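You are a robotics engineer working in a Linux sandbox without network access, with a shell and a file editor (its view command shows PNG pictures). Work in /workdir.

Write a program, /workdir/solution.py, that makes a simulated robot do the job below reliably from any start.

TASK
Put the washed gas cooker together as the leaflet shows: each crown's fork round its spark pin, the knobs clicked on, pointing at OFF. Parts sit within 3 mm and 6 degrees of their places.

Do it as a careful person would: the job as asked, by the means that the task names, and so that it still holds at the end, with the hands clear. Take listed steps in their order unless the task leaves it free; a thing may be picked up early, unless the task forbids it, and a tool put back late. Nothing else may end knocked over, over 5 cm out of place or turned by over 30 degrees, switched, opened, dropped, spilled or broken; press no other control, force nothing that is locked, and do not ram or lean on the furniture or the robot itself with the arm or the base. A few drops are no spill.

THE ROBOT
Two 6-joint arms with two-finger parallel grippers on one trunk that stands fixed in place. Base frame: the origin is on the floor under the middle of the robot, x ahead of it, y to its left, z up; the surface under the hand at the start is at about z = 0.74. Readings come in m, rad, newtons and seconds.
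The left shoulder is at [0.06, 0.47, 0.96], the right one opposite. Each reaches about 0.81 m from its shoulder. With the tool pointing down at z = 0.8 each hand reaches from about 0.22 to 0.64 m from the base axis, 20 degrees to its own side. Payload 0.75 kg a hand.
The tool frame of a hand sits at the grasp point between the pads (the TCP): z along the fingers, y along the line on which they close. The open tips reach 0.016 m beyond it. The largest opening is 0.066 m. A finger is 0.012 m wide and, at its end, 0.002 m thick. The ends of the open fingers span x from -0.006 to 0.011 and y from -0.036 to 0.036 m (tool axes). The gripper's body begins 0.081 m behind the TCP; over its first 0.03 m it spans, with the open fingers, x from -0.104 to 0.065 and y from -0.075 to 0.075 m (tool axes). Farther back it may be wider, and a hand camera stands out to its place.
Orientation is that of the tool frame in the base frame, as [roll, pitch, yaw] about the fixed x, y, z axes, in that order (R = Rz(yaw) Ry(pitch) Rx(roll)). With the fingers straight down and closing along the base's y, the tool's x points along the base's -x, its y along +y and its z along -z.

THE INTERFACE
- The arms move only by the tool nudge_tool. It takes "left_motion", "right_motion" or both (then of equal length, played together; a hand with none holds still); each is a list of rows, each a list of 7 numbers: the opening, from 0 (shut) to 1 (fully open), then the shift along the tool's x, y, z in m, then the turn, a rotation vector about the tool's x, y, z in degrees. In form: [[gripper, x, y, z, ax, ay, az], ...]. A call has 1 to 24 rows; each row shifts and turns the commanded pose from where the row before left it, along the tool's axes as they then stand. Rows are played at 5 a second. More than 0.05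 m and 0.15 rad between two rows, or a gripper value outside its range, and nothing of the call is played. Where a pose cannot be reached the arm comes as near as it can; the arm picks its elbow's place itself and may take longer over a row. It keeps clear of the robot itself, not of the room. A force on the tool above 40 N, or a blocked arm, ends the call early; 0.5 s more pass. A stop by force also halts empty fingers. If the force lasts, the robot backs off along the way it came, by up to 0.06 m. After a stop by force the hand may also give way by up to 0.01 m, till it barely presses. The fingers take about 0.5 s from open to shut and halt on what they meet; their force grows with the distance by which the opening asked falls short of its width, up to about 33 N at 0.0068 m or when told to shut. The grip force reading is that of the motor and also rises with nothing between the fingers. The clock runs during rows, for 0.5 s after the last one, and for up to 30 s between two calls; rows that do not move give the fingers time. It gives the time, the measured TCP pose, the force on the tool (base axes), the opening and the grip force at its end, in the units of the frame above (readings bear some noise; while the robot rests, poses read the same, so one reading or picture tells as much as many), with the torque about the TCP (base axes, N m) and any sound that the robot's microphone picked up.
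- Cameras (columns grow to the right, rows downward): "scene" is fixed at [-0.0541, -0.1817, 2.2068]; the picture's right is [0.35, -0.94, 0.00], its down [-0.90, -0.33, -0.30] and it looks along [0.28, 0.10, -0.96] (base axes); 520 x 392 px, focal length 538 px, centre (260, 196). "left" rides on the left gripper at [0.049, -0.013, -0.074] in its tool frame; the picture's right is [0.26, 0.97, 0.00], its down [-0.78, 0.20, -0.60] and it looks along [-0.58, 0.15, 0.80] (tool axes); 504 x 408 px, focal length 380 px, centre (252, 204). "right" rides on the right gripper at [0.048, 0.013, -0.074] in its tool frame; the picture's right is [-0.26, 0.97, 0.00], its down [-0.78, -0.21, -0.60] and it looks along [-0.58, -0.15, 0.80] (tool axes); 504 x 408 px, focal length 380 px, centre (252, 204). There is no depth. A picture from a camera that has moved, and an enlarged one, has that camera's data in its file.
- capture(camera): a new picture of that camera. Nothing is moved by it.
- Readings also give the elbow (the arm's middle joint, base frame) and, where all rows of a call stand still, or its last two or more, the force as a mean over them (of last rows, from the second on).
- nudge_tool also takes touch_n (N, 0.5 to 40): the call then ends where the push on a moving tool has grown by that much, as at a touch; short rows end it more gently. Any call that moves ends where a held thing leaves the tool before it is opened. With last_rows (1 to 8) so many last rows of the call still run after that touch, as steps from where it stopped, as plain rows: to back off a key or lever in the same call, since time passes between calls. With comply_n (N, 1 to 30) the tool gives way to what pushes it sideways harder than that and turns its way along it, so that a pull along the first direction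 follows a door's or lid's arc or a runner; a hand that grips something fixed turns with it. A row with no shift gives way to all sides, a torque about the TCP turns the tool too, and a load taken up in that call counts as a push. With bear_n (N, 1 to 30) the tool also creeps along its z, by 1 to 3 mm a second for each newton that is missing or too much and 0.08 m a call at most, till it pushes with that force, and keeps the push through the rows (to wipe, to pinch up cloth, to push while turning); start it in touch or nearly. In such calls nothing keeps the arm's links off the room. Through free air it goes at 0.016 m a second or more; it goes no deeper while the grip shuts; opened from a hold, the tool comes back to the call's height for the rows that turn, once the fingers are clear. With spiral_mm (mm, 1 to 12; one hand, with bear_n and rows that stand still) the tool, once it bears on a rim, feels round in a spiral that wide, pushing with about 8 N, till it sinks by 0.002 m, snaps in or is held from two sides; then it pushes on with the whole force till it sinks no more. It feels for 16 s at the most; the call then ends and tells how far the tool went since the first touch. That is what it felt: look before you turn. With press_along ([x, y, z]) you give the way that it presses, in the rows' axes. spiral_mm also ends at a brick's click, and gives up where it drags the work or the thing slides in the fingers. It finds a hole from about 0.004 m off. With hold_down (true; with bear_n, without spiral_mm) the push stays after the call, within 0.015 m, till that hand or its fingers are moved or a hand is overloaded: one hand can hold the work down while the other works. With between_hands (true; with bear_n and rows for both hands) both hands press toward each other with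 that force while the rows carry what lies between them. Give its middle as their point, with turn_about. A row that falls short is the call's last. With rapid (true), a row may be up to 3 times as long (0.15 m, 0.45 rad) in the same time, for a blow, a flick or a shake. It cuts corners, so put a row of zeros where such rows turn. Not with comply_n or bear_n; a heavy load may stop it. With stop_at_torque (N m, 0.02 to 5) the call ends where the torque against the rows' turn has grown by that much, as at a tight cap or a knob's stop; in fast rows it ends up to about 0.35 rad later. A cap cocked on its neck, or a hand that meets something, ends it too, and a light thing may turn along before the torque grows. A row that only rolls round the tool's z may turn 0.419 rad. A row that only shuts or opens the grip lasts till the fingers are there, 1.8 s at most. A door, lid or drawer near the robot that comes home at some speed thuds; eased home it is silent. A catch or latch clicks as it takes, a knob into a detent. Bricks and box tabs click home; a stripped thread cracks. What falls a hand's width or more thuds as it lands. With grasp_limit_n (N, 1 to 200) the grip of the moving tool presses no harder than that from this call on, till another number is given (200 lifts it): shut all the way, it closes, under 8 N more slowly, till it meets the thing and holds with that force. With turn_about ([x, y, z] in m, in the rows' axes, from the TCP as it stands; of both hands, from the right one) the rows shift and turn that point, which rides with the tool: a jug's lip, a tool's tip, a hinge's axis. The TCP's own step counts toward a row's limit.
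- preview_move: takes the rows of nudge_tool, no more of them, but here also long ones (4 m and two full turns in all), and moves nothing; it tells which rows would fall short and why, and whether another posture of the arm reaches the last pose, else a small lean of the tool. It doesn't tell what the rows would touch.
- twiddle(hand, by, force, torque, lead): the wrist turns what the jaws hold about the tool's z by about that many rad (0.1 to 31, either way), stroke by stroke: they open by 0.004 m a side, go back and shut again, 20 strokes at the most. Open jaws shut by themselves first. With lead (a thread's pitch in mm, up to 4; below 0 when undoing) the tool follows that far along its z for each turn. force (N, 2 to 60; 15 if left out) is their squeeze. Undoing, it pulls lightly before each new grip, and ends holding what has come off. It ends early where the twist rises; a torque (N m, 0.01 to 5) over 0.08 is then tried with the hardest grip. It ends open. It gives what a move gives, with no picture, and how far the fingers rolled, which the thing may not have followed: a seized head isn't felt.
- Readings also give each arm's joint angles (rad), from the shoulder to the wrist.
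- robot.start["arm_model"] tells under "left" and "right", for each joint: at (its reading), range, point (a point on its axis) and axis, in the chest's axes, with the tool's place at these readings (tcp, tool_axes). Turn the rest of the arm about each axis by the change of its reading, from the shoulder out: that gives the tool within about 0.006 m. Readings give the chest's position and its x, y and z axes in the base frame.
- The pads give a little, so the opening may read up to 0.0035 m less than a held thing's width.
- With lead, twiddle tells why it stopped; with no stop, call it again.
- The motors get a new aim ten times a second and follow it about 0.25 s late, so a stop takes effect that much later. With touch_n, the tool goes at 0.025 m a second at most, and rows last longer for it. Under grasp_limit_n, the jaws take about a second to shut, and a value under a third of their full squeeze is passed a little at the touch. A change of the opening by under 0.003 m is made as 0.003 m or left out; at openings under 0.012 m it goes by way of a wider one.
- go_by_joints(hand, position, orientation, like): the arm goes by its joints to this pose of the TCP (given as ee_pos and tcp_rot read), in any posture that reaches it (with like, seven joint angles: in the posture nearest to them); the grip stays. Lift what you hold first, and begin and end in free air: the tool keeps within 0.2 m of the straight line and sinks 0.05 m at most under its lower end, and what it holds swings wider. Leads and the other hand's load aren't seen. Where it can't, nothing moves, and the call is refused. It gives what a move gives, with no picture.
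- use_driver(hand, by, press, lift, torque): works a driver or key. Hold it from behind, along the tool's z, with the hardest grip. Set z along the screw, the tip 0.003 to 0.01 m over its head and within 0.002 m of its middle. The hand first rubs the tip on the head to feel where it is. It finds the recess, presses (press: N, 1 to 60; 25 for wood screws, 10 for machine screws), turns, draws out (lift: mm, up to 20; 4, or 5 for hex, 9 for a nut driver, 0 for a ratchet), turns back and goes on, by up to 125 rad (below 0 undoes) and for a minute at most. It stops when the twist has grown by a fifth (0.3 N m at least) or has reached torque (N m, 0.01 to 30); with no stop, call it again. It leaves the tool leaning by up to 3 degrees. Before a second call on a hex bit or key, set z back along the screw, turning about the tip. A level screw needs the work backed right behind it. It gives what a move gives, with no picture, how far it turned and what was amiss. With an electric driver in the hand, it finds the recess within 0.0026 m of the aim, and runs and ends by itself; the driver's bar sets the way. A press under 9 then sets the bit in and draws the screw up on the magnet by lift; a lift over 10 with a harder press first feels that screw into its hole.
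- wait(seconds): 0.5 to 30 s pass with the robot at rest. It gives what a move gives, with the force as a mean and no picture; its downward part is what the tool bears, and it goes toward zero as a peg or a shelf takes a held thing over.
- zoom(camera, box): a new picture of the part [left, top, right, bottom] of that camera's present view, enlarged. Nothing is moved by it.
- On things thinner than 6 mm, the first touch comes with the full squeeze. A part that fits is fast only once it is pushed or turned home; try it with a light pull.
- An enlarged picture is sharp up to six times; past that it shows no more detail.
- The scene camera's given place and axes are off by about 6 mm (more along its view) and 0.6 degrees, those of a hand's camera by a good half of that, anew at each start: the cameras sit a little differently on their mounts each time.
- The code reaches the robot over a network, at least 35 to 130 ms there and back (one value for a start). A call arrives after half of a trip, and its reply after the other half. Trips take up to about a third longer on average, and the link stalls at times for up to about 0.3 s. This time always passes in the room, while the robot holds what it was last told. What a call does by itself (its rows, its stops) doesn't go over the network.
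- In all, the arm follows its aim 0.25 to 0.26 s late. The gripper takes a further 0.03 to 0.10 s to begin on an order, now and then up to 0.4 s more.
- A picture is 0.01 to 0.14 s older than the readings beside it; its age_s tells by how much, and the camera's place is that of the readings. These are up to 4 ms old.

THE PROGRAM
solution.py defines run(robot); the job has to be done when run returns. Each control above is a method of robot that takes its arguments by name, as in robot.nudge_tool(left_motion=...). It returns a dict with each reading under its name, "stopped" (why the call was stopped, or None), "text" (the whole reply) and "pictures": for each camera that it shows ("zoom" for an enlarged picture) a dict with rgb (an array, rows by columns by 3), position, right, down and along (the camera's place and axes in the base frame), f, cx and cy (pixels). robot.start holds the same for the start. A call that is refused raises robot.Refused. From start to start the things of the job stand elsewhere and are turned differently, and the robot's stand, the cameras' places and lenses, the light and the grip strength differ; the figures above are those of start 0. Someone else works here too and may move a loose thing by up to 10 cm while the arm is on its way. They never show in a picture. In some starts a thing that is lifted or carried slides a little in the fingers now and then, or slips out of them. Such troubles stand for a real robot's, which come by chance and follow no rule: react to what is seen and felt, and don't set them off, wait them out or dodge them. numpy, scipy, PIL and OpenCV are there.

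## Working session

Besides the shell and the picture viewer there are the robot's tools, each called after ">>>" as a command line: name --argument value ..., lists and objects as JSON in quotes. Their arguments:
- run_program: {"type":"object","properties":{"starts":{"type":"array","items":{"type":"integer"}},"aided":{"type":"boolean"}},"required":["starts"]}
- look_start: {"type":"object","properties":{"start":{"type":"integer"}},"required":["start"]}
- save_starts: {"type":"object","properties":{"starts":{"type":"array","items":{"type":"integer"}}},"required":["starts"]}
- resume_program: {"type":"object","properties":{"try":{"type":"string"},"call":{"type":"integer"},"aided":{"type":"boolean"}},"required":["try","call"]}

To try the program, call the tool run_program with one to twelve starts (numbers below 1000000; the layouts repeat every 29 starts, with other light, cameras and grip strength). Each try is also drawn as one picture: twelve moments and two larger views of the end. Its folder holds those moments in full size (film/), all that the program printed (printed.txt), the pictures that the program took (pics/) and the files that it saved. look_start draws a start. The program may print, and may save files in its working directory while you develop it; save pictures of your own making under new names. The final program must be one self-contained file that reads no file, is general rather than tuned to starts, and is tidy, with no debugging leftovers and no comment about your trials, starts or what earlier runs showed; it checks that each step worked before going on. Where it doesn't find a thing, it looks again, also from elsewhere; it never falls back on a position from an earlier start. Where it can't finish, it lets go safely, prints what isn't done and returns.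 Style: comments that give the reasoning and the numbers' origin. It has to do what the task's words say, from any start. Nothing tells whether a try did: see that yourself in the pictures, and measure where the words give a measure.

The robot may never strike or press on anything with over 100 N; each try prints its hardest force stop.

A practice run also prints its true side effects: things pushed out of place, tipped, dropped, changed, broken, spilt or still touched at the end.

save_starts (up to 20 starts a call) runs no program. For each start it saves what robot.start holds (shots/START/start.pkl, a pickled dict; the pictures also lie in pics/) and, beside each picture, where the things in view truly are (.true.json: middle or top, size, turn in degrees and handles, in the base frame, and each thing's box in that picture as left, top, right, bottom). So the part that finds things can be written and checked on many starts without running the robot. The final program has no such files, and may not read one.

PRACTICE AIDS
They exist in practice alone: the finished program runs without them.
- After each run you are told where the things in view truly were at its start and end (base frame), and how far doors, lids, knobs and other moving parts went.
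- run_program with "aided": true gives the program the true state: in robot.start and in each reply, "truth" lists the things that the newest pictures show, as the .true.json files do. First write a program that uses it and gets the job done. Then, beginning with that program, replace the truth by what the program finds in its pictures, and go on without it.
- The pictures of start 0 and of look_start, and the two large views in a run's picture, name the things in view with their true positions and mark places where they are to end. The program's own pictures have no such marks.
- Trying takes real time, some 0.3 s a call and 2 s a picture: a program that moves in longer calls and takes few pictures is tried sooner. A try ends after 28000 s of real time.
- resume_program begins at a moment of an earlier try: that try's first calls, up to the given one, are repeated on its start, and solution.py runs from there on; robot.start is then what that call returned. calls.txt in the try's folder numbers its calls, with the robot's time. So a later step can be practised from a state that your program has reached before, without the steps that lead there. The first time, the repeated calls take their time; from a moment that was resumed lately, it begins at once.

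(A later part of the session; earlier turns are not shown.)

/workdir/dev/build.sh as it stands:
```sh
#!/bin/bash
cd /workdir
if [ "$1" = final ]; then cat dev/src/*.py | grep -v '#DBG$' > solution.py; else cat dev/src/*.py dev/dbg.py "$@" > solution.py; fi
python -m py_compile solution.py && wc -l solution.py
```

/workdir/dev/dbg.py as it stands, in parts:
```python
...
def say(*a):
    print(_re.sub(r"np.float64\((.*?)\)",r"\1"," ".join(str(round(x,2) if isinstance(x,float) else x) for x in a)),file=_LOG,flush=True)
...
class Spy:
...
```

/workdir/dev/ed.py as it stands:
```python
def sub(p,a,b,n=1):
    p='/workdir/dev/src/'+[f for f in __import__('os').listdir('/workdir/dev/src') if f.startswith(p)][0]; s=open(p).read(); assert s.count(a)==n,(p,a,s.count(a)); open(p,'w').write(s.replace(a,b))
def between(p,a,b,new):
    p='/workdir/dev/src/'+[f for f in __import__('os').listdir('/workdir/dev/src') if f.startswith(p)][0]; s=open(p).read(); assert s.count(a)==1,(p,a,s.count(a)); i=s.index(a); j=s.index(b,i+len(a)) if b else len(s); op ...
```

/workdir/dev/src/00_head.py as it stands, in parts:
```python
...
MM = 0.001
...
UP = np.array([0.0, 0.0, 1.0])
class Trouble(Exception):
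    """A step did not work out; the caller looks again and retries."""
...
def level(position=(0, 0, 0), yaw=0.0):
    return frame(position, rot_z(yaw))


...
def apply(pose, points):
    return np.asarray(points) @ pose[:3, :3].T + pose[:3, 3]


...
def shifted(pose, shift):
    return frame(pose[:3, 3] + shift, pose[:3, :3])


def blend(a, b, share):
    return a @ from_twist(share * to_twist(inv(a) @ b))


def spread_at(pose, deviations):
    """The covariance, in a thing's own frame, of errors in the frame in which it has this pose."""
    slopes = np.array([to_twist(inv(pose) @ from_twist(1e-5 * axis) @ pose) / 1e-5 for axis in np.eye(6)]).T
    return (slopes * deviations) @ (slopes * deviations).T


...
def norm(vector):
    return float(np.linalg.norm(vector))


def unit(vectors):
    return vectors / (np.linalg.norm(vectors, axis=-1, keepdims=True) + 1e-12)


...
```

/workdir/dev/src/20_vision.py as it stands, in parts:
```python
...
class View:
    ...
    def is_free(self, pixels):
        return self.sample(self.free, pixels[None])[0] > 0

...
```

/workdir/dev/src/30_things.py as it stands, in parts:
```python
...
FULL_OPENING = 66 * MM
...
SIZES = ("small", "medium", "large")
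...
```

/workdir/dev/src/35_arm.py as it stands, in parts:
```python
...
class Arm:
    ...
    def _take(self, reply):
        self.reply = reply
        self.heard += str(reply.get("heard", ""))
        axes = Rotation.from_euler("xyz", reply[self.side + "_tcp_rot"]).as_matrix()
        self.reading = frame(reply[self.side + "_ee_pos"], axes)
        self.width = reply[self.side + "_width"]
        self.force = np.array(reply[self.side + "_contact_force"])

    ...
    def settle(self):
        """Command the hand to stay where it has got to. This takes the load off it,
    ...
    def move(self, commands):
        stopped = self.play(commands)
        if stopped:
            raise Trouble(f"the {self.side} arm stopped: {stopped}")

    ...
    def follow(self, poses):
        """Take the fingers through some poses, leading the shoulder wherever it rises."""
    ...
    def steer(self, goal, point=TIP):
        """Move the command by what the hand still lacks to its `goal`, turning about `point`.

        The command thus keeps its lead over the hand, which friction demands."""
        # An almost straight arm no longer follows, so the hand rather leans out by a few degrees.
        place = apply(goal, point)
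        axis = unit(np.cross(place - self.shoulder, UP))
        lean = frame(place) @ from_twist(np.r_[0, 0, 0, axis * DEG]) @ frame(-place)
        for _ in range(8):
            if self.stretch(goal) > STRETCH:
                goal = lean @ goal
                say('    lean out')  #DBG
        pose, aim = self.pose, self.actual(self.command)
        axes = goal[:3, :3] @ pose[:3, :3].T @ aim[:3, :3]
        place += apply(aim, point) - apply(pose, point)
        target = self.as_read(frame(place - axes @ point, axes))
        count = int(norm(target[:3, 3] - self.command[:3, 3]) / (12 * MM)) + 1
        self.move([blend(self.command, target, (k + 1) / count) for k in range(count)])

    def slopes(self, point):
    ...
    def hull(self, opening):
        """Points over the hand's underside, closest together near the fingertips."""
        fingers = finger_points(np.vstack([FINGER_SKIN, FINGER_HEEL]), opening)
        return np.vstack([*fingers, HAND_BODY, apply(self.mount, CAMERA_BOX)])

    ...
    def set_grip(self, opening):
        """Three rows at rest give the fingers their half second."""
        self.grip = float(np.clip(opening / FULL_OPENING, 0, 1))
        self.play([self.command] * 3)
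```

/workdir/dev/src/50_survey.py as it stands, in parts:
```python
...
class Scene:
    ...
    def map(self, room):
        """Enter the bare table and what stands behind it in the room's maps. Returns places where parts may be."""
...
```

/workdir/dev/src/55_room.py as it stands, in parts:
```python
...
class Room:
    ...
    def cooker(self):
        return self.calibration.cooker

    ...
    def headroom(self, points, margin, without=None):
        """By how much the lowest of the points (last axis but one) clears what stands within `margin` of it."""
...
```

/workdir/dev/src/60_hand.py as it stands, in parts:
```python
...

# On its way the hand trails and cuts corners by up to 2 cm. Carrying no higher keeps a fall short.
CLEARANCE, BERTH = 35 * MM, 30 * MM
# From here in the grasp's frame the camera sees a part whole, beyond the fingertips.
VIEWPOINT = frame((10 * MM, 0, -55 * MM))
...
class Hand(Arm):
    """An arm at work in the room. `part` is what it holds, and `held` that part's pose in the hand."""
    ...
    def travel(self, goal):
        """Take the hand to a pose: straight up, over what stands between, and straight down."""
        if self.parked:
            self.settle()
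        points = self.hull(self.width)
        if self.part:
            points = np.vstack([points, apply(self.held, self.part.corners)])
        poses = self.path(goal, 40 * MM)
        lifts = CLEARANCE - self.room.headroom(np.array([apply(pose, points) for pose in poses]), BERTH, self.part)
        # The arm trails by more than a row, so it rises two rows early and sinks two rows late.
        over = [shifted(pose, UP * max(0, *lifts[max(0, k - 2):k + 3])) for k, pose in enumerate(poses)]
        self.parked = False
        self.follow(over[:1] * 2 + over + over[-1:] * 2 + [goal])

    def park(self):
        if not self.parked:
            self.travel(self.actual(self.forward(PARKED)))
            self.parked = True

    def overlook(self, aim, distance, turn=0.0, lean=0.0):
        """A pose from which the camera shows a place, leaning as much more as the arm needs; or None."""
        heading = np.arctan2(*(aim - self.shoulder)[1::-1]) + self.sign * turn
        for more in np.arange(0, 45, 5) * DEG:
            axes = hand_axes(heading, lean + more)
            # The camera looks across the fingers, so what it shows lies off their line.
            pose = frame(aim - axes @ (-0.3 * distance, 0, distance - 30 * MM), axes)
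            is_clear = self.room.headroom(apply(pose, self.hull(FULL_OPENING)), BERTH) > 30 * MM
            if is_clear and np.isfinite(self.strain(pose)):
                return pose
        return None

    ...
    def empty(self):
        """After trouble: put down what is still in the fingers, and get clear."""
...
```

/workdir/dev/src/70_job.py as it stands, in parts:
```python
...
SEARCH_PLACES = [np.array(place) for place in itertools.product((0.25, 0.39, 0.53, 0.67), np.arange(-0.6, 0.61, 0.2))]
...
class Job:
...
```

```bash
cd /workdir/dev; cp -r src src_040; grep -n "CLEARANCE\|BERTH" src/*; python - <<'EOF'
from ed import *
sub('00','''def spread_at(pose, deviations):''','''def paced(poses, step):
    """The same path, with poses put in so that none is more than `step` from the last."""
    counts = [int(norm((b - a)[:3, 3]) / step) + 1 for a, b in zip(poses, poses[1:])]
    return poses[:1] + [blend(a, b, (k + 1) / count)
                        for a, b, count in zip(poses, poses[1:], counts) for k in range(count)]


def spread_at(pose, deviations):''')
sub('35','''        count = int(norm(target[:3, 3] - self.command[:3, 3]) / (12 * MM)) + 1
        self.move([blend(self.command, target, (k + 1) / count) for k in range(count)])
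''','''        self.move(paced([self.command, target], 12 * MM)[1:])
''')
sub('60','''# On its way the hand trails and cuts corners by up to 2 cm. Carrying no higher keeps a fall short.
CLEARANCE, BERTH = 35 * MM, 30 * MM
''','''# At 40 mm a row the hand trails and cuts corners by up to 2 cm; at 12 mm, by half as much.
# A load goes slowly and low, so that it would neither fall far nor tumble if it slipped out.
Pace = collections.namedtuple("Pace", "step clearance berth")
BRISK, GENTLE = Pace(40 * MM, 35 * MM, 30 * MM), Pace(12 * MM, 23 * MM, 18 * MM)
''')
between('60','''        points = self.hull(self.width)
        if self.part:''','''    def park(self):''','''        pace = GENTLE if self.part else BRISK
        points, poses = self.hull(self.width), self.path(goal, 0.8 * pace.step)
        if self.part:
            points = np.vstack([points, apply(self.held, self.part.corners)])
            poses = paced(self.detour(poses), pace.step)
        lifts = pace.clearance - self.room.headroom(np.array([apply(pose, points) for pose in poses]),
                                                    pace.berth, self.part)
        # The arm trails by more than a row, so it rises two rows early and sinks two rows late.
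        heights = np.array(poses)[:, 2, 3]
        needed = heights + lifts
        floor = np.minimum(heights, heights[[0, -1]].min()) if self.part else heights
        over = [shifted(pose, UP * (max(floor[k], *needed[max(0, k - 2):k + 3]) - heights[k]))
                for k, pose in enumerate(poses)]
        self.parked = False
        self.follow(paced(poses[:1] + over[:1] + over + over[-1:] + [goal], pace.step))

    def detour(self, poses):
        """Bend a path so that the load passes over flat ground, rather than over other things."""
        def bent(width, peak):
            shifts = np.outer(np.interp(np.linspace(0, 1, len(poses)), (0, peak, 1), (0, width, 0)), aside)
            return [shifted(pose, shift) for pose, shift in zip(poses, shifts)]

        def risk(path):
            track = (np.array(path) @ self.held)[:, :3, 3]
            track[:, 2] = self.room.floor(track)
            below = -self.room.headroom(track[:, None], self.part.radius + 10 * MM, self.part)
            # Flat ground counts like a thing of 5 mm, and ground where it could not stand like one of 25 mm.
            risks = below + np.where(self.room.is_free(track, self.part, 2 * MM), 5 * MM, 25 * MM)
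            return np.hypot(*np.diff(track[:, :2], axis=0).T) @ risks[1:]

        aside = np.cross(UP, unit((poses[-1] - poses[0])[:3, 3]))
        paths = [bent(width, peak) for width in np.arange(-8, 9) * 20 * MM for peak in (0.25, 0.5, 0.75)]
        strain = max(2.0, *map(self.strain, poses))
        for path in sorted(paths, key=risk):
            if max(map(self.strain, path)) <= strain < np.inf:
                say('  detour', round(max(norm((a - b)[:3, 3]) for a, b in zip(path, poses)) / MM), round(risk(poses) * 1e3, 1), round(risk(path) * 1e3, 1))  #DBG
                return path
        return poses

''')
sub('60','self.hull(FULL_OPENING)), BERTH)','self.hull(FULL_OPENING)), BRISK.berth)')
EOF
sed -n 1,62p src/60_hand.py
```

```text
src/60_hand.py:4:CLEARANCE, BERTH = 35 * MM, 30 * MM
src/60_hand.py:28:        lifts = CLEARANCE - self.room.headroom(np.array([apply(pose, points) for pose in poses]), BERTH, self.part)
src/60_hand.py:46:            is_clear = self.room.headroom(apply(pose, self.hull(FULL_OPENING)), BERTH) > 30 * MM
# ---------------------------------------------------------------- taking and putting

# At 40 mm a row the hand trails and cuts corners by up to 2 cm; at 12 mm, by half as much.
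# A load goes slowly and low, so that it would neither fall far nor tumble if it slipped out.
Pace = collections.namedtuple("Pace", "step clearance berth")
BRISK, GENTLE = Pace(40 * MM, 35 * MM, 30 * MM), Pace(12 * MM, 23 * MM, 18 * MM)
# From here in the grasp's frame the camera sees a part whole, beyond the fingertips.
VIEWPOINT = frame((10 * MM, 0, -55 * MM))
# How far a part may be from where it is expected: standing on a flat top, and lying anyhow.
STANDING = np.r_[5 * MM, 5 * MM, 2 * MM, 0.5 * DEG, 0.5 * DEG, 5 * DEG]
ANYHOW = np.r_[5 * MM, 5 * MM, 5 * MM, 8 * DEG, 8 * DEG, 8 * DEG]


class Hand(Arm):
    """An arm at work in the room. `part` is what it holds, and `held` that part's pose in the hand."""

    def __init__(self, robot, side):
        super().__init__(robot, side)
        self.room, self.part, self.held, self.parked = None, None, None, False
        self.opening, self.cooker = FULL_OPENING, None

    def travel(self, goal):
        """Take the hand to a pose: straight up, over what stands between, and straight down."""
        if self.parked:
            self.settle()
        pace = GENTLE if self.part else BRISK
        points, poses = self.hull(self.width), self.path(goal, 0.8 * pace.step)
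        if self.part:
            points = np.vstack([points, apply(self.held, self.part.corners)])
            poses = paced(self.detour(poses), pace.step)
        lifts = pace.clearance - self.room.headroom(np.array([apply(pose, points) for pose in poses]),
                                                    pace.berth, self.part)
        # The arm trails by more than a row, so it rises two rows early and sinks two rows late.
        heights = np.array(poses)[:, 2, 3]
        needed = heights + lifts
        floor = np.minimum(heights, heights[[0, -1]].min()) if self.part else heights
        over = [shifted(pose, UP * (max(floor[k], *needed[max(0, k - 2):k + 3]) - heights[k]))
                for k, pose in enumerate(poses)]
        self.parked = False
        self.follow(paced(poses[:1] + over[:1] + over + over[-1:] + [goal], pace.step))

    def detour(self, poses):
        """Bend a path so that the load passes over flat ground, rather than over other things."""
        def bent(width, peak):
            shifts = np.outer(np.interp(np.linspace(0, 1, len(poses)), (0, peak, 1), (0, width, 0)), aside)
            return [shifted(pose, shift) for pose, shift in zip(poses, shifts)]

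        def risk(path):
            track = (np.array(path) @ self.held)[:, :3, 3]
            track[:, 2] = self.room.floor(track)
            below = -self.room.headroom(track[:, None], self.part.radius + 10 * MM, self.part)
            # Flat ground counts like a thing of 5 mm, and ground where it could not stand like one of 25 mm.
            risks = below + np.where(self.room.is_free(track, self.part, 2 * MM), 5 * MM, 25 * MM)
            return np.hypot(*np.diff(track[:, :2], axis=0).T) @ risks[1:]

        aside = np.cross(UP, unit((poses[-1] - poses[0])[:3, 3]))
        paths = [bent(width, peak) for width in np.arange(-8, 9) * 20 * MM for peak in (0.25, 0.5, 0.75)]
        strain = max(2.0, *map(self.strain, poses))
        for path in sorted(paths, key=risk):
            if max(map(self.strain, path)) <= strain < np.inf:
                say('  detour', round(max(norm((a - b)[:3, 3]) for a, b in zip(path, poses)) / MM), round(risk(poses) * 1e3, 1), round(risk(path) * 1e3, 1))  #DBG
                return path
```

```bash
cd /workdir/dev; python - <<'EOF'
from ed import *
between('60','''        lifts = pace.clearance''','''    def detour(''','''        heights = np.array(poses)[:, 2, 3]
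        needed = heights + pace.clearance - self.room.headroom(
            np.array([apply(pose, points) for pose in poses]), pace.berth, self.part)
        least = np.minimum(heights, heights[[0, -1]].min()) if self.part else heights
        # The arm trails by more than a row, so it rises two rows early and sinks two rows late.
        over = [shifted(pose, UP * (max(least[k], *needed[max(0, k - 2):k + 3]) - heights[k]))
                for k, pose in enumerate(poses)]
        self.parked = False
        self.follow(paced(poses[:1] + over[:1] * 2 + over + over[-1:] * 2 + [goal], pace.step)[1:])

''')
sub('60','''        return poses

    def park''','''        say('  detour none', strain)  #DBG
        return poses

    def park''')
EOF
cat > x_drop.py <<'EOF'
# ---- stress test: let go of parts somewhere on their way
TROUBLES_PER_PART = 4
_rng = None
_keep = keep
def keep(tag, *a):
    if tag in ('search', 'findT', 'find', 'seen') and len(_KEEP) < 60 and _R[0].hot: _keep(tag, *a, _R[0].truth)
Spy.hot = False
_follow, _travel, _search, _recover = Hand.follow, Hand.travel, Job.search, Job.recover
class _Cut:
    def __init__(s, hand, cut): s.r, s.hand, s.cut = hand.robot, hand, cut
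    def __getattr__(s, n): return getattr(s.r, n)
    def nudge_tool(s, **k):
        key = s.hand.side + '_motion'; rows = k[key]
        if s.cut >= len(rows) - 1:
            s.cut = max(0, s.cut - len(rows)); return s.r.nudge_tool(**k)
        rows = [[min(1., (s.hand.width + 12 * MM) / FULL_OPENING) if i >= s.cut else r[0], *r[1:]] for i, r in enumerate(rows)][:s.cut + 2]
        s.hand.robot = s.r; s.hand.grip = rows[-1][0]
        s.hand._take(s.r.nudge_tool(**{key: rows})); s.hand.settle(); s.hand.set_grip(0)
        p = s.hand.part; p.fell = (s.hand.pose @ s.hand.held)[:3, 3]; _R[0].hot = True
        raise Trouble('dropped')
def follow(self, poses):
    if getattr(self, 'doom', 0):
        self.doom = 0; r = self.robot; self.robot = _Cut(self, int(_rng.integers(1, max(2, len(poses) - 3))))
        try: return _follow(self, poses)
        finally: self.robot = r
    _follow(self, poses)
def travel(self, goal):
    global _rng
    _rng = _rng or np.random.default_rng(int(abs(self.room.cooker[0, 3]) * 1e7) % 100000)
    if self.part and not getattr(self.part, 'dropped', 0) and norm((goal - self.pose)[:2, 3]) > 0.08 and _rng.random() < 0.6:
        self.part.dropped = self.doom = 1
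    _travel(self, goal)
def recover(self, part):
    _recover(self, part)
    if getattr(part, 'fell', None) is not None:
        c = [x for x in _R[0].truth if all(w in x['name'] for w in part.name.split())]
        others = [p.pose[:2, 3] for p in self.parts if p is not part and p.name == part.name and p.pose is not None]
        c = [x for x in c if not any(norm(o - x['centre'][:2]) < .012 for o in others)]
        x = min(c, key=lambda x: norm(part.fell[:2] - x['centre'][:2])) if c else None
        say('DROP', part.name, 'at', (part.fell / MM).round(), '->', x and (x['centre'], x['tilt']))
        part.fell = None
        if not x or x['tilt'] > 60:
            part.troubles = 99
            if x: part.pose = level((*x['centre'][:2], self.room.floor(np.array(x['centre']))))
def search(self, part):
    global SEARCH_PLACES
    full = SEARCH_PLACES; last = part.last_seen[:2] if part.last_seen is not None else self.room.cooker[:2, 3]
    if part.last_seen is not None: SEARCH_PLACES = sorted(full, key=lambda p: norm(p - last))[:2]
    try: _search(self, part)
    finally: SEARCH_PLACES = full
Hand.travel, Hand.follow, Job.search, Job.recover = travel, follow, search, recover
_step = Job.step
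def step(self, parts):
    if len(parts) > 3: return True
    ok = _step(self, [p for p in parts if not isinstance(p, Cap) or self.parts[SIZES.index(p.size)].seated])
    _R[0].hot = False
    for p in parts:
        if not p.seated and p.troubles: say('FAILED', p.name)
    if not ok:
        for h in self.hands: h.empty()
    return True
Job.step = step
def print(*a): pass
EOF
./build.sh dev/x_drop.py
```

```text
2128 solution.py
```

>>> run_program --starts '[2,10,11,12,15,16]' --aided true

```text
start 2: the program crashed; ended at 10 s after 5 calls; force stops 0; side effects: none; picture: runs/042_start2/film.png
truly, at the start (base frame, m): table-top gas cooker middle [0.356, 0.016, 0.781], turned -90.0 degrees; large flame crown middle [0.624, -0.119, 0.75], turned -124.0 degrees; large flame cap middle [0.578, -0.228, 0.746], turned -82.0 degrees; round pot support middle [0.342, 0.37, 0.763], turned -24.0 degrees; small flame crown middle [0.629, 0.24, 0.75], turned -15.0 degrees; small flame cap middle [0.529, -0.067, 0.746], turned 49.0 degrees; round pot support middle [0.616, 0.381, 0.763], turned -50.0 degrees; medium flame crown middle [0.556, 0.153, 0.75], turned -57.0 degrees; medium flame cap middle [0.532, 0.042, 0.746], turned -67.0 degrees; round pot support middle [0.328, -0.436, 0.763], turned -130.0 degrees; gas knob middle [0.385, -0.289, 0.753], turned 61.0 degrees; gas knob middle [0.525, -0.473, 0.753], turned -61.0 degrees; gas knob middle [0.589, -0.314, 0.753], turned 78.0 degrees
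truly, at the end (base frame, m): table-top gas cooker middle [0.356, 0.016, 0.781], turned -90.0 degrees; large flame crown middle [0.624, -0.119, 0.75], turned -124.0 degrees; large flame cap middle [0.578, -0.228, 0.746], turned -82.0 degrees; round pot support middle [0.342, 0.37, 0.763], turned -24.0 degrees; small flame crown middle [0.629, 0.24, 0.75], turned -15.0 degrees; small flame cap middle [0.529, -0.067, 0.746], turned 49.0 degrees; round pot support middle [0.616, 0.381, 0.763], turned -50.0 degrees; medium flame crown middle [0.556, 0.153, 0.75], turned -57.0 degrees; medium flame cap middle [0.532, 0.042, 0.746], turned -67.0 degrees; round pot support middle [0.328, -0.436, 0.763], turned -130.0 degrees; gas knob middle [0.385, -0.289, 0.753], turned 61.0 degrees; gas knob middle [0.525, -0.473, 0.753], turned -61.0 degrees; gas knob middle [0.589, -0.314, 0.753], turned 78.0 degrees
te(scout)
    ~~~~~~~~~~~~~~^^^^^^^
  File "solution.py", line 1799, in calibrate
    self.calibration.restart(scout.find_cooker())
                             ~~~~~~~~~~~~~~~~~^^
  File "solution.py", line 1103, in find_cooker
    rough = cooker_in(self.look())
  File "solution.py", line 1079, in cooker_in
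    return fit_cooker(view, [poses[cell] @ level(yaw=yaws.flat[cell]) for cell in np.argsort(-peaks)[:8]])
  File "solution.py", line 1058, in fit_cooker
    say('  cooker fit', found.hits, found.share, T6(found.pose))  #DBG
    ~~~^^^^^^^^^^^^^^^^^^^^^^^^^^^^^^^^^^^^^^^^^^^^^^^^^^^^^^^^^
  File "solution.py", line 2037, in say
    print(_re.sub(r"np.float64\((.*?)\)",r"\1"," ".join(str(round(x,2) if isinstance(x,float) else x) for x in a)),file=_LOG,flush=True)
    ~~~~~^^^^^^^^^^^^^^^^^^^^^^^^^^^^^^^^^^^^^^^^^^^^^^^^^^^^^^^^^^^^^^^^^^^^^^^^^^^^^^^^^^^^^^^^^^^^^^^^^^^^^^^^^^^^^^^^^^^^^^^^^^^^^^^
TypeError: print() got an unexpected keyword argument 'file'

During handling of the above exception, another exception occurred:

Traceback (most recent call last):
  File "solution.py", line 2061, in run
    try: _run(Spy(robot))
         ~~~~^^^^^^^^^^^^
  File "solution.py", line 2029, in run
    say('TROUBLE crash', _tb.format_exc())  #DBG
    ~~~^^^^^^^^^^^^^^^^^^^^^^^^^^^^^^^^^^^
  File "solution.py", line 2037, in say
    print(_re.sub(r"np.float64\((.*?)\)",r"\1"," ".join(str(round(x,2) if isinstance(x,float) else x) for x in a)),file=_LOG,flush=True)
    ~~~~~^^^^^^^^^^^^^^^^^^^^^^^^^^^^^^^^^^^^^^^^^^^^^^^^^^^^^^^^^^^^^^^^^^^^^^^^^^^^^^^^^^^^^^^^^^^^^^^^^^^^^^^^^^^^^^^^^^^^^^^^^^^^^^^
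TypeError: print() got an unexpected keyword argument 'file'

During handling of the above exception, another exception occurred:

Traceback (most recent call last):
  File "solution.py", line 2063, in run
    say(_tb.format_exc()); print(_tb.format_exc()[-600:])
    ~~~^^^^^^^^^^^^^^^^^^
  File "solution.py", line 2037, in say
    print(_re.sub(r"np.float64\((.*?)\)",r"\1"," ".join(str(round(x,2) if isinstance(x,float) else x) for x in a)),file=_LOG,flush=True)
    ~~~~~^^^^^^^^^^^^^^^^^^^^^^^^^^^^^^^^^^^^^^^^^^^^^^^^^^^^^^^^^^^^^^^^^^^^^^^^^^^^^^^^^^^^^^^^^^^^^^^^^^^^^^^^^^^^^^^^^^^^^^^^^^^^^^^
TypeError: print() got an unexpected keyword argument 'file'

start 10: the program crashed; ended at 10 s after 5 calls; force stops 0; side effects: none; picture: runs/042_start10/film.png
truly, at the start (base frame, m): table-top gas cooker middle [0.381, -0.032, 0.781], turned -88.0 degrees; large flame crown middle [0.591, -0.16, 0.75], turned -63.0 degrees; large flame cap middle [0.638, -0.055, 0.746], turned -178.0 degrees; round pot support middle [0.442, 0.32, 0.763], turned -97.0 degrees; small flame crown middle [0.588, 0.182, 0.75], turned 111.0 degrees; small flame cap middle [0.627, -0.256, 0.746], turned -159.0 degrees; round pot support middle [0.636, 0.296, 0.763], turned -101.0 degrees; medium flame crown middle [0.597, 0.062, 0.75], turned 139.0 degrees; medium flame cap middle [0.562, -0.035, 0.746], turned -81.0 degrees; round pot support middle [0.308, -0.42, 0.763], turned 45.0 degrees; gas knob middle [0.453, -0.361, 0.753], turned 28.0 degrees; gas knob middle [0.447, -0.438, 0.753], turned 7.0 degrees; gas knob middle [0.558, -0.342, 0.753], turned 131.0 degrees
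truly, at the end (base frame, m): table-top gas cooker middle [0.381, -0.032, 0.781], turned -88.0 degrees; large flame crown middle [0.591, -0.16, 0.75], turned -63.0 degrees; large flame cap middle [0.638, -0.055, 0.746], turned -178.0 degrees; round pot support middle [0.442, 0.32, 0.763], turned -97.0 degrees; small flame crown middle [0.588, 0.182, 0.75], turned 111.0 degrees; small flame cap middle [0.627, -0.256, 0.746], turned -159.0 degrees; round pot support middle [0.636, 0.296, 0.763], turned -101.0 degrees; medium flame crown middle [0.597, 0.062, 0.75], turned 139.0 degrees; medium flame cap middle [0.562, -0.035, 0.746], turned -81.0 degrees; round pot support middle [0.308, -0.42, 0.763], turned 45.0 degrees; gas knob middle [0.453, -0.361, 0.753], turned 28.0 degrees; gas knob middle [0.447, -0.438, 0.753], turned 7.0 degrees; gas knob middle [0.558, -0.342, 0.753], turned 131.0 degrees
te(scout)
    ~~~~~~~~~~~~~~^^^^^^^
  File "solution.py", line 1799, in calibrate
    self.calibration.restart(scout.find_cooker())
                             ~~~~~~~~~~~~~~~~~^^
  File "solution.py", line 1103, in find_cooker
    rough = cooker_in(self.look())
  File "solution.py", line 1079, in cooker_in
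    return fit_cooker(view, [poses[cell] @ level(yaw=yaws.flat[cell]) for cell in np.argsort(-peaks)[:8]])
  File "solution.py", line 1058, in fit_cooker
    say('  cooker fit', found.hits, found.share, T6(found.pose))  #DBG
    ~~~^^^^^^^^^^^^^^^^^^^^^^^^^^^^^^^^^^^^^^^^^^^^^^^^^^^^^^^^^
  File "solution.py", line 2037, in say
    print(_re.sub(r"np.float64\((.*?)\)",r"\1"," ".join(str(round(x,2) if isinstance(x,float) else x) for x in a)),file=_LOG,flush=True)
    ~~~~~^^^^^^^^^^^^^^^^^^^^^^^^^^^^^^^^^^^^^^^^^^^^^^^^^^^^^^^^^^^^^^^^^^^^^^^^^^^^^^^^^^^^^^^^^^^^^^^^^^^^^^^^^^^^^^^^^^^^^^^^^^^^^^^
TypeError: print() got an unexpected keyword argument 'file'

During handling of the above exception, another exception occurred:

Traceback (most recent call last):
  File "solution.py", line 2061, in run
    try: _run(Spy(robot))
         ~~~~^^^^^^^^^^^^
  File "solution.py", line 2029, in run
    say('TROUBLE crash', _tb.format_exc())  #DBG
    ~~~^^^^^^^^^^^^^^^^^^^^^^^^^^^^^^^^^^^
  File "solution.py", line 2037, in say
    print(_re.sub(r"np.float64\((.*?)\)",r"\1"," ".join(str(round(x,2) if isinstance(x,float) else x) for x in a)),file=_LOG,flush=True)
    ~~~~~^^^^^^^^^^^^^^^^^^^^^^^^^^^^^^^^^^^^^^^^^^^^^^^^^^^^^^^^^^^^^^^^^^^^^^^^^^^^^^^^^^^^^^^^^^^^^^^^^^^^^^^^^^^^^^^^^^^^^^^^^^^^^^^
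TypeError: print() got an unexpected keyword argument 'file'

During handling of the above exception, another exception occurred:

Traceback (most recent call last):
  File "solution.py", line 2063, in run
    say(_tb.format_exc()); print(_tb.format_exc()[-600:])
    ~~~^^^^^^^^^^^^^^^^^^
  File "solution.py", line 2037, in say
    print(_re.sub(r"np.float64\((.*?)\)",r"\1"," ".join(str(round(x,2) if isinstance(x,float) else x) for x in a)),file=_LOG,flush=True)
    ~~~~~^^^^^^^^^^^^^^^^^^^^^^^^^^^^^^^^^^^^^^^^^^^^^^^^^^^^^^^^^^^^^^^^^^^^^^^^^^^^^^^^^^^^^^^^^^^^^^^^^^^^^^^^^^^^^^^^^^^^^^^^^^^^^^^
TypeError: print() got an unexpected keyword argument 'file'

start 11: the program crashed; ended at 10 s after 5 calls; force stops 0; side effects: none; picture: runs/042_start11/film.png
truly, at the start (base frame, m): table-top gas cooker middle [0.378, -0.104, 0.781], turned -84.0 degrees; large flame crown middle [0.629, -0.249, 0.75], turned -97.0 degrees; large flame cap middle [0.623, -0.36, 0.746], turned -104.0 degrees; round pot support middle [0.32, 0.269, 0.763], turned -112.0 degrees; small flame crown middle [0.597, 0.099, 0.75], turned 115.0 degrees; small flame cap middle [0.567, -0.11, 0.746], turned 83.0 degrees; round pot support middle [0.583, 0.313, 0.763], turned -153.0 degrees; medium flame crown middle [0.623, 0.013, 0.75], turned 58.0 degrees; medium flame cap middle [0.64, -0.084, 0.746], turned 4.0 degrees; round pot support middle [0.349, -0.463, 0.763], turned 92.0 degrees; gas knob middle [0.484, -0.416, 0.753], turned -19.0 degrees; gas knob middle [0.549, -0.574, 0.753], turned -177.0 degrees; gas knob middle [0.543, -0.405, 0.753], turned -40.0 degrees
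truly, at the end (base frame, m): table-top gas cooker middle [0.378, -0.104, 0.781], turned -84.0 degrees; large flame crown middle [0.629, -0.249, 0.75], turned -97.0 degrees; large flame cap middle [0.623, -0.36, 0.746], turned -104.0 degrees; round pot support middle [0.32, 0.269, 0.763], turned -112.0 degrees; small flame crown middle [0.597, 0.099, 0.75], turned 115.0 degrees; small flame cap middle [0.567, -0.11, 0.746], turned 83.0 degrees; round pot support middle [0.583, 0.313, 0.763], turned -153.0 degrees; medium flame crown middle [0.623, 0.013, 0.75], turned 58.0 degrees; medium flame cap middle [0.64, -0.084, 0.746], turned 4.0 degrees; round pot support middle [0.349, -0.463, 0.763], turned 92.0 degrees; gas knob middle [0.484, -0.416, 0.753], turned -19.0 degrees; gas knob middle [0.549, -0.574, 0.753], turned -177.0 degrees; gas knob middle [0.543, -0.405, 0.753], turned -40.0 degrees
te(scout)
    ~~~~~~~~~~~~~~^^^^^^^
  File "solution.py", line 1799, in calibrate
    self.calibration.restart(scout.find_cooker())
                             ~~~~~~~~~~~~~~~~~^^
  File "solution.py", line 1103, in find_cooker
    rough = cooker_in(self.look())
  File "solution.py", line 1079, in cooker_in
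    return fit_cooker(view, [poses[cell] @ level(yaw=yaws.flat[cell]) for cell in np.argsort(-peaks)[:8]])
  File "solution.py", line 1058, in fit_cooker
    say('  cooker fit', found.hits, found.share, T6(found.pose))  #DBG
    ~~~^^^^^^^^^^^^^^^^^^^^^^^^^^^^^^^^^^^^^^^^^^^^^^^^^^^^^^^^^
  File "solution.py", line 2037, in say
    print(_re.sub(r"np.float64\((.*?)\)",r"\1"," ".join(str(round(x,2) if isinstance(x,float) else x) for x in a)),file=_LOG,flush=True)
    ~~~~~^^^^^^^^^^^^^^^^^^^^^^^^^^^^^^^^^^^^^^^^^^^^^^^^^^^^^^^^^^^^^^^^^^^^^^^^^^^^^^^^^^^^^^^^^^^^^^^^^^^^^^^^^^^^^^^^^^^^^^^^^^^^^^^
TypeError: print() got an unexpected keyword argument 'file'

During handling of the above exception, another exception occurred:

Traceback (most recent call last):
  File "solution.py", line 2061, in run
    try: _run(Spy(robot))
         ~~~~^^^^^^^^^^^^
  File "solution.py", line 2029, in run
    say('TROUBLE crash', _tb.format_exc())  #DBG
    ~~~^^^^^^^^^^^^^^^^^^^^^^^^^^^^^^^^^^^
  File "solution.py", line 2037, in say
    print(_re.sub(r"np.float64\((.*?)\)",r"\1"," ".join(str(round(x,2) if isinstance(x,float) else x) for x in a)),file=_LOG,flush=True)
    ~~~~~^^^^^^^^^^^^^^^^^^^^^^^^^^^^^^^^^^^^^^^^^^^^^^^^^^^^^^^^^^^^^^^^^^^^^^^^^^^^^^^^^^^^^^^^^^^^^^^^^^^^^^^^^^^^^^^^^^^^^^^^^^^^^^^
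TypeError: print() got an unexpected keyword argument 'file'

During handling of the above exception, another exception occurred:

Traceback (most recent call last):
  File "solution.py", line 2063, in run
    say(_tb.format_exc()); print(_tb.format_exc()[-600:])
    ~~~^^^^^^^^^^^^^^^^^^
  File "solution.py", line 2037, in say
    print(_re.sub(r"np.float64\((.*?)\)",r"\1"," ".join(str(round(x,2) if isinstance(x,float) else x) for x in a)),file=_LOG,flush=True)
    ~~~~~^^^^^^^^^^^^^^^^^^^^^^^^^^^^^^^^^^^^^^^^^^^^^^^^^^^^^^^^^^^^^^^^^^^^^^^^^^^^^^^^^^^^^^^^^^^^^^^^^^^^^^^^^^^^^^^^^^^^^^^^^^^^^^^
TypeError: print() got an unexpected keyword argument 'file'

start 12: the program crashed; ended at 10 s after 5 calls; force stops 0; side effects: none; picture: runs/042_start12/film.png
truly, at the start (base frame, m): table-top gas cooker middle [0.313, -0.061, 0.781], turned -90.0 degrees; large flame crown middle [0.587, -0.143, 0.75], turned -20.0 degrees; large flame cap middle [0.531, -0.283, 0.746], turned 105.0 degrees; round pot support middle [0.289, 0.336, 0.763], turned 177.0 degrees; small flame crown middle [0.491, 0.112, 0.75], turned -125.0 degrees; small flame cap middle [0.499, -0.179, 0.746], turned 57.0 degrees; round pot support middle [0.536, 0.343, 0.763], turned 69.0 degrees; medium flame crown middle [0.493, -0.058, 0.75], turned -130.0 degrees; medium flame cap middle [0.591, 0.152, 0.746], turned -83.0 degrees; round pot support middle [0.257, -0.423, 0.763], turned -92.0 degrees; gas knob middle [0.501, -0.41, 0.753], turned 73.0 degrees; gas knob middle [0.418, -0.455, 0.753], turned 133.0 degrees; gas knob middle [0.457, -0.349, 0.753], turned -78.0 degrees; leaflet middle [0.757, 0.003, 0.873], turned -90.0 degrees
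truly, at the end (base frame, m): table-top gas cooker middle [0.313, -0.061, 0.781], turned -90.0 degrees; large flame crown middle [0.587, -0.143, 0.75], turned -20.0 degrees; large flame cap middle [0.531, -0.283, 0.746], turned 105.0 degrees; round pot support middle [0.289, 0.336, 0.763], turned 177.0 degrees; small flame crown middle [0.491, 0.112, 0.75], turned -125.0 degrees; small flame cap middle [0.499, -0.179, 0.746], turned 57.0 degrees; round pot support middle [0.536, 0.343, 0.763], turned 69.0 degrees; medium flame crown middle [0.493, -0.058, 0.75], turned -130.0 degrees; medium flame cap middle [0.591, 0.152, 0.746], turned -83.0 degrees; round pot support middle [0.257, -0.423, 0.763], turned -92.0 degrees; gas knob middle [0.501, -0.41, 0.753], turned 73.0 degrees; gas knob middle [0.418, -0.455, 0.753], turned 133.0 degrees; gas knob middle [0.457, -0.349, 0.753], turned -78.0 degrees
te(scout)
    ~~~~~~~~~~~~~~^^^^^^^
  File "solution.py", line 1799, in calibrate
    self.calibration.restart(scout.find_cooker())
                             ~~~~~~~~~~~~~~~~~^^
  File "solution.py", line 1103, in find_cooker
    rough = cooker_in(self.look())
  File "solution.py", line 1079, in cooker_in
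    return fit_cooker(view, [poses[cell] @ level(yaw=yaws.flat[cell]) for cell in np.argsort(-peaks)[:8]])
  File "solution.py", line 1058, in fit_cooker
    say('  cooker fit', found.hits, found.share, T6(found.pose))  #DBG
    ~~~^^^^^^^^^^^^^^^^^^^^^^^^^^^^^^^^^^^^^^^^^^^^^^^^^^^^^^^^^
  File "solution.py", line 2037, in say
    print(_re.sub(r"np.float64\((.*?)\)",r"\1"," ".join(str(round(x,2) if isinstance(x,float) else x) for x in a)),file=_LOG,flush=True)
    ~~~~~^^^^^^^^^^^^^^^^^^^^^^^^^^^^^^^^^^^^^^^^^^^^^^^^^^^^^^^^^^^^^^^^^^^^^^^^^^^^^^^^^^^^^^^^^^^^^^^^^^^^^^^^^^^^^^^^^^^^^^^^^^^^^^^
TypeError: print() got an unexpected keyword argument 'file'

During handling of the above exception, another exception occurred:

Traceback (most recent call last):
  File "solution.py", line 2061, in run
    try: _run(Spy(robot))
         ~~~~^^^^^^^^^^^^
  File "solution.py", line 2029, in run
    say('TROUBLE crash', _tb.format_exc())  #DBG
    ~~~^^^^^^^^^^^^^^^^^^^^^^^^^^^^^^^^^^^
  File "solution.py", line 2037, in say
    print(_re.sub(r"np.float64\((.*?)\)",r"\1"," ".join(str(round(x,2) if isinstance(x,float) else x) for x in a)),file=_LOG,flush=True)
    ~~~~~^^^^^^^^^^^^^^^^^^^^^^^^^^^^^^^^^^^^^^^^^^^^^^^^^^^^^^^^^^^^^^^^^^^^^^^^^^^^^^^^^^^^^^^^^^^^^^^^^^^^^^^^^^^^^^^^^^^^^^^^^^^^^^^
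TypeError: print() got an unexpected keyword argument 'file'

During handling of the above exception, another exception occurred:

Traceback (most recent call last):
  File "solution.py", line 2063, in run
    say(_tb.format_exc()); print(_tb.format_exc()[-600:])
    ~~~^^^^^^^^^^^^^^^^^^
  File "solution.py", line 2037, in say
    print(_re.sub(r"np.float64\((.*?)\)",r"\1"," ".join(str(round(x,2) if isinstance(x,float) else x) for x in a)),file=_LOG,flush=True)
    ~~~~~^^^^^^^^^^^^^^^^^^^^^^^^^^^^^^^^^^^^^^^^^^^^^^^^^^^^^^^^^^^^^^^^^^^^^^^^^^^^^^^^^^^^^^^^^^^^^^^^^^^^^^^^^^^^^^^^^^^^^^^^^^^^^^^
TypeError: print() got an unexpected keyword argument 'file'

start 15: the program crashed; ended at 10 s after 5 calls; force stops 0; side effects: none; picture: runs/042_start15/film.png
truly, at the start (base frame, m): table-top gas cooker middle [0.371, -0.048, 0.781], turned -91.0 degrees; large flame crown middle [0.568, -0.189, 0.75], turned 101.0 degrees; large flame cap middle [0.584, -0.277, 0.746], turned -175.0 degrees; round pot support middle [0.372, 0.368, 0.763], turned 131.0 degrees; small flame crown middle [0.642, 0.178, 0.75], turned 145.0 degrees; small flame cap middle [0.562, -0.073, 0.746], turned 94.0 degrees; round pot support middle [0.579, 0.344, 0.763], turned 122.0 degrees; medium flame crown middle [0.648, 0.047, 0.75], turned 125.0 degrees; medium flame cap middle [0.55, 0.096, 0.746], turned 64.0 degrees; round pot support middle [0.322, -0.479, 0.763], turned 34.0 degrees; gas knob middle [0.323, -0.356, 0.753], turned -57.0 degrees; gas knob middle [0.451, -0.37, 0.753], turned -117.0 degrees; gas knob middle [0.597, -0.356, 0.753], turned 69.0 degrees
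truly, at the end (base frame, m): table-top gas cooker middle [0.371, -0.048, 0.781], turned -91.0 degrees; large flame crown middle [0.568, -0.189, 0.75], turned 101.0 degrees; large flame cap middle [0.584, -0.277, 0.746], turned -175.0 degrees; round pot support middle [0.372, 0.368, 0.763], turned 131.0 degrees; small flame crown middle [0.642, 0.178, 0.75], turned 145.0 degrees; small flame cap middle [0.562, -0.073, 0.746], turned 94.0 degrees; round pot support middle [0.579, 0.344, 0.763], turned 122.0 degrees; medium flame crown middle [0.648, 0.047, 0.75], turned 125.0 degrees; medium flame cap middle [0.55, 0.096, 0.746], turned 64.0 degrees; round pot support middle [0.322, -0.479, 0.763], turned 34.0 degrees; gas knob middle [0.323, -0.356, 0.753], turned -57.0 degrees; gas knob middle [0.451, -0.37, 0.753], turned -117.0 degrees; gas knob middle [0.597, -0.356, 0.753], turned 69.0 degrees
te(scout)
    ~~~~~~~~~~~~~~^^^^^^^
  File "solution.py", line 1799, in calibrate
    self.calibration.restart(scout.find_cooker())
                             ~~~~~~~~~~~~~~~~~^^
  File "solution.py", line 1103, in find_cooker
    rough = cooker_in(self.look())
  File "solution.py", line 1079, in cooker_in
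    return fit_cooker(view, [poses[cell] @ level(yaw=yaws.flat[cell]) for cell in np.argsort(-peaks)[:8]])
  File "solution.py", line 1058, in fit_cooker
    say('  cooker fit', found.hits, found.share, T6(found.pose))  #DBG
    ~~~^^^^^^^^^^^^^^^^^^^^^^^^^^^^^^^^^^^^^^^^^^^^^^^^^^^^^^^^^
  File "solution.py", line 2037, in say
    print(_re.sub(r"np.float64\((.*?)\)",r"\1"," ".join(str(round(x,2) if isinstance(x,float) else x) for x in a)),file=_LOG,flush=True)
    ~~~~~^^^^^^^^^^^^^^^^^^^^^^^^^^^^^^^^^^^^^^^^^^^^^^^^^^^^^^^^^^^^^^^^^^^^^^^^^^^^^^^^^^^^^^^^^^^^^^^^^^^^^^^^^^^^^^^^^^^^^^^^^^^^^^^
TypeError: print() got an unexpected keyword argument 'file'

During handling of the above exception, another exception occurred:

Traceback (most recent call last):
  File "solution.py", line 2061, in run
    try: _run(Spy(robot))
         ~~~~^^^^^^^^^^^^
  File "solution.py", line 2029, in run
    say('TROUBLE crash', _tb.format_exc())  #DBG
    ~~~^^^^^^^^^^^^^^^^^^^^^^^^^^^^^^^^^^^
  File "solution.py", line 2037, in say
    print(_re.sub(r"np.float64\((.*?)\)",r"\1"," ".join(str(round(x,2) if isinstance(x,float) else x) for x in a)),file=_LOG,flush=True)
    ~~~~~^^^^^^^^^^^^^^^^^^^^^^^^^^^^^^^^^^^^^^^^^^^^^^^^^^^^^^^^^^^^^^^^^^^^^^^^^^^^^^^^^^^^^^^^^^^^^^^^^^^^^^^^^^^^^^^^^^^^^^^^^^^^^^^
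TypeError: print() got an unexpected keyword argument 'file'

During handling of the above exception, another exception occurred:

Traceback (most recent call last):
  File "solution.py", line 2063, in run
    say(_tb.format_exc()); print(_tb.format_exc()[-600:])
    ~~~^^^^^^^^^^^^^^^^^^
  File "solution.py", line 2037, in say
    print(_re.sub(r"np.float64\((.*?)\)",r"\1"," ".join(str(round(x,2) if isinstance(x,float) else x) for x in a)),file=_LOG,flush=True)
    ~~~~~^^^^^^^^^^^^^^^^^^^^^^^^^^^^^^^^^^^^^^^^^^^^^^^^^^^^^^^^^^^^^^^^^^^^^^^^^^^^^^^^^^^^^^^^^^^^^^^^^^^^^^^^^^^^^^^^^^^^^^^^^^^^^^^
TypeError: print() got an unexpected keyword argument 'file'

start 16: the program crashed; ended at 10 s after 5 calls; force stops 0; side effects: none; picture: runs/042_start16/film.png
truly, at the start (base frame, m): table-top gas cooker middle [0.383, 0.06, 0.781], turned -90.0 degrees; large flame crown middle [0.555, -0.124, 0.75], turned 166.0 degrees; large flame cap middle [0.629, 0.065, 0.746], turned 90.0 degrees; round pot support middle [0.352, 0.446, 0.763], turned -5.0 degrees; small flame crown middle [0.558, 0.276, 0.75], turned -145.0 degrees; small flame cap middle [0.555, 0.02, 0.746], turned 109.0 degrees; round pot support middle [0.534, 0.418, 0.763], turned -59.0 degrees; medium flame crown middle [0.636, 0.149, 0.75], turned -174.0 degrees; medium flame cap middle [0.548, 0.111, 0.746], turned -103.0 degrees; round pot support middle [0.31, -0.32, 0.763], turned -101.0 degrees; gas knob middle [0.475, -0.257, 0.753], turned 125.0 degrees; gas knob middle [0.445, -0.442, 0.753], turned -137.0 degrees; gas knob middle [0.641, -0.177, 0.753], turned -9.0 degrees
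truly, at the end (base frame, m): table-top gas cooker middle [0.383, 0.06, 0.781], turned -90.0 degrees; large flame crown middle [0.555, -0.124, 0.75], turned 166.0 degrees; large flame cap middle [0.629, 0.065, 0.746], turned 90.0 degrees; round pot support middle [0.352, 0.446, 0.763], turned -5.0 degrees; small flame crown middle [0.558, 0.276, 0.75], turned -145.0 degrees; small flame cap middle [0.555, 0.02, 0.746], turned 109.0 degrees; round pot support middle [0.534, 0.418, 0.763], turned -59.0 degrees; medium flame crown middle [0.636, 0.149, 0.75], turned -174.0 degrees; medium flame cap middle [0.548, 0.111, 0.746], turned -103.0 degrees; round pot support middle [0.31, -0.32, 0.763], turned -101.0 degrees; gas knob middle [0.475, -0.257, 0.753], turned 125.0 degrees; gas knob middle [0.445, -0.442, 0.753], turned -137.0 degrees; gas knob middle [0.641, -0.177, 0.753], turned -9.0 degrees
te(scout)
    ~~~~~~~~~~~~~~^^^^^^^
  File "solution.py", line 1799, in calibrate
    self.calibration.restart(scout.find_cooker())
                             ~~~~~~~~~~~~~~~~~^^
  File "solution.py", line 1103, in find_cooker
    rough = cooker_in(self.look())
  File "solution.py", line 1079, in cooker_in
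    return fit_cooker(view, [poses[cell] @ level(yaw=yaws.flat[cell]) for cell in np.argsort(-peaks)[:8]])
  File "solution.py", line 1058, in fit_cooker
    say('  cooker fit', found.hits, found.share, T6(found.pose))  #DBG
    ~~~^^^^^^^^^^^^^^^^^^^^^^^^^^^^^^^^^^^^^^^^^^^^^^^^^^^^^^^^^
  File "solution.py", line 2037, in say
    print(_re.sub(r"np.float64\((.*?)\)",r"\1"," ".join(str(round(x,2) if isinstance(x,float) else x) for x in a)),file=_LOG,flush=True)
    ~~~~~^^^^^^^^^^^^^^^^^^^^^^^^^^^^^^^^^^^^^^^^^^^^^^^^^^^^^^^^^^^^^^^^^^^^^^^^^^^^^^^^^^^^^^^^^^^^^^^^^^^^^^^^^^^^^^^^^^^^^^^^^^^^^^^
TypeError: print() got an unexpected keyword argument 'file'

During handling of the above exception, another exception occurred:

Traceback (most recent call last):
  File "solution.py", line 2061, in run
    try: _run(Spy(robot))
         ~~~~^^^^^^^^^^^^
  File "solution.py", line 2029, in run
    say('TROUBLE crash', _tb.format_exc())  #DBG
    ~~~^^^^^^^^^^^^^^^^^^^^^^^^^^^^^^^^^^^
  File "solution.py", line 2037, in say
    print(_re.sub(r"np.float64\((.*?)\)",r"\1"," ".join(str(round(x,2) if isinstance(x,float) else x) for x in a)),file=_LOG,flush=True)
    ~~~~~^^^^^^^^^^^^^^^^^^^^^^^^^^^^^^^^^^^^^^^^^^^^^^^^^^^^^^^^^^^^^^^^^^^^^^^^^^^^^^^^^^^^^^^^^^^^^^^^^^^^^^^^^^^^^^^^^^^^^^^^^^^^^^^
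TypeError: print() got an unexpected keyword argument 'file'

During handling of the above exception, another exception occurred:

Traceback (most recent call last):
  File "solution.py", line 2063, in run
    say(_tb.format_exc()); print(_tb.format_exc()[-600:])
    ~~~^^^^^^^^^^^^^^^^^^
  File "solution.py", line 2037, in say
    print(_re.sub(r"np.float64\((.*?)\)",r"\1"," ".join(str(round(x,2) if isinstance(x,float) else x) for x in a)),file=_LOG,flush=True)
    ~~~~~^^^^^^^^^^^^^^^^^^^^^^^^^^^^^^^^^^^^^^^^^^^^^^^^^^^^^^^^^^^^^^^^^^^^^^^^^^^^^^^^^^^^^^^^^^^^^^^^^^^^^^^^^^^^^^^^^^^^^^^^^^^^^^^
TypeError: print() got an unexpected keyword argument 'file'
```

```bash
cd /workdir/dev; sed -i '/^def print(\*a): pass$/d' x_drop.py; cat >> x_drop.py <<'EOF'
import builtins as _b
def print(*a, **k):
    if k: _b.print(*a, **k)
EOF
./build.sh dev/x_drop.py
```

```text
2130 solution.py
```

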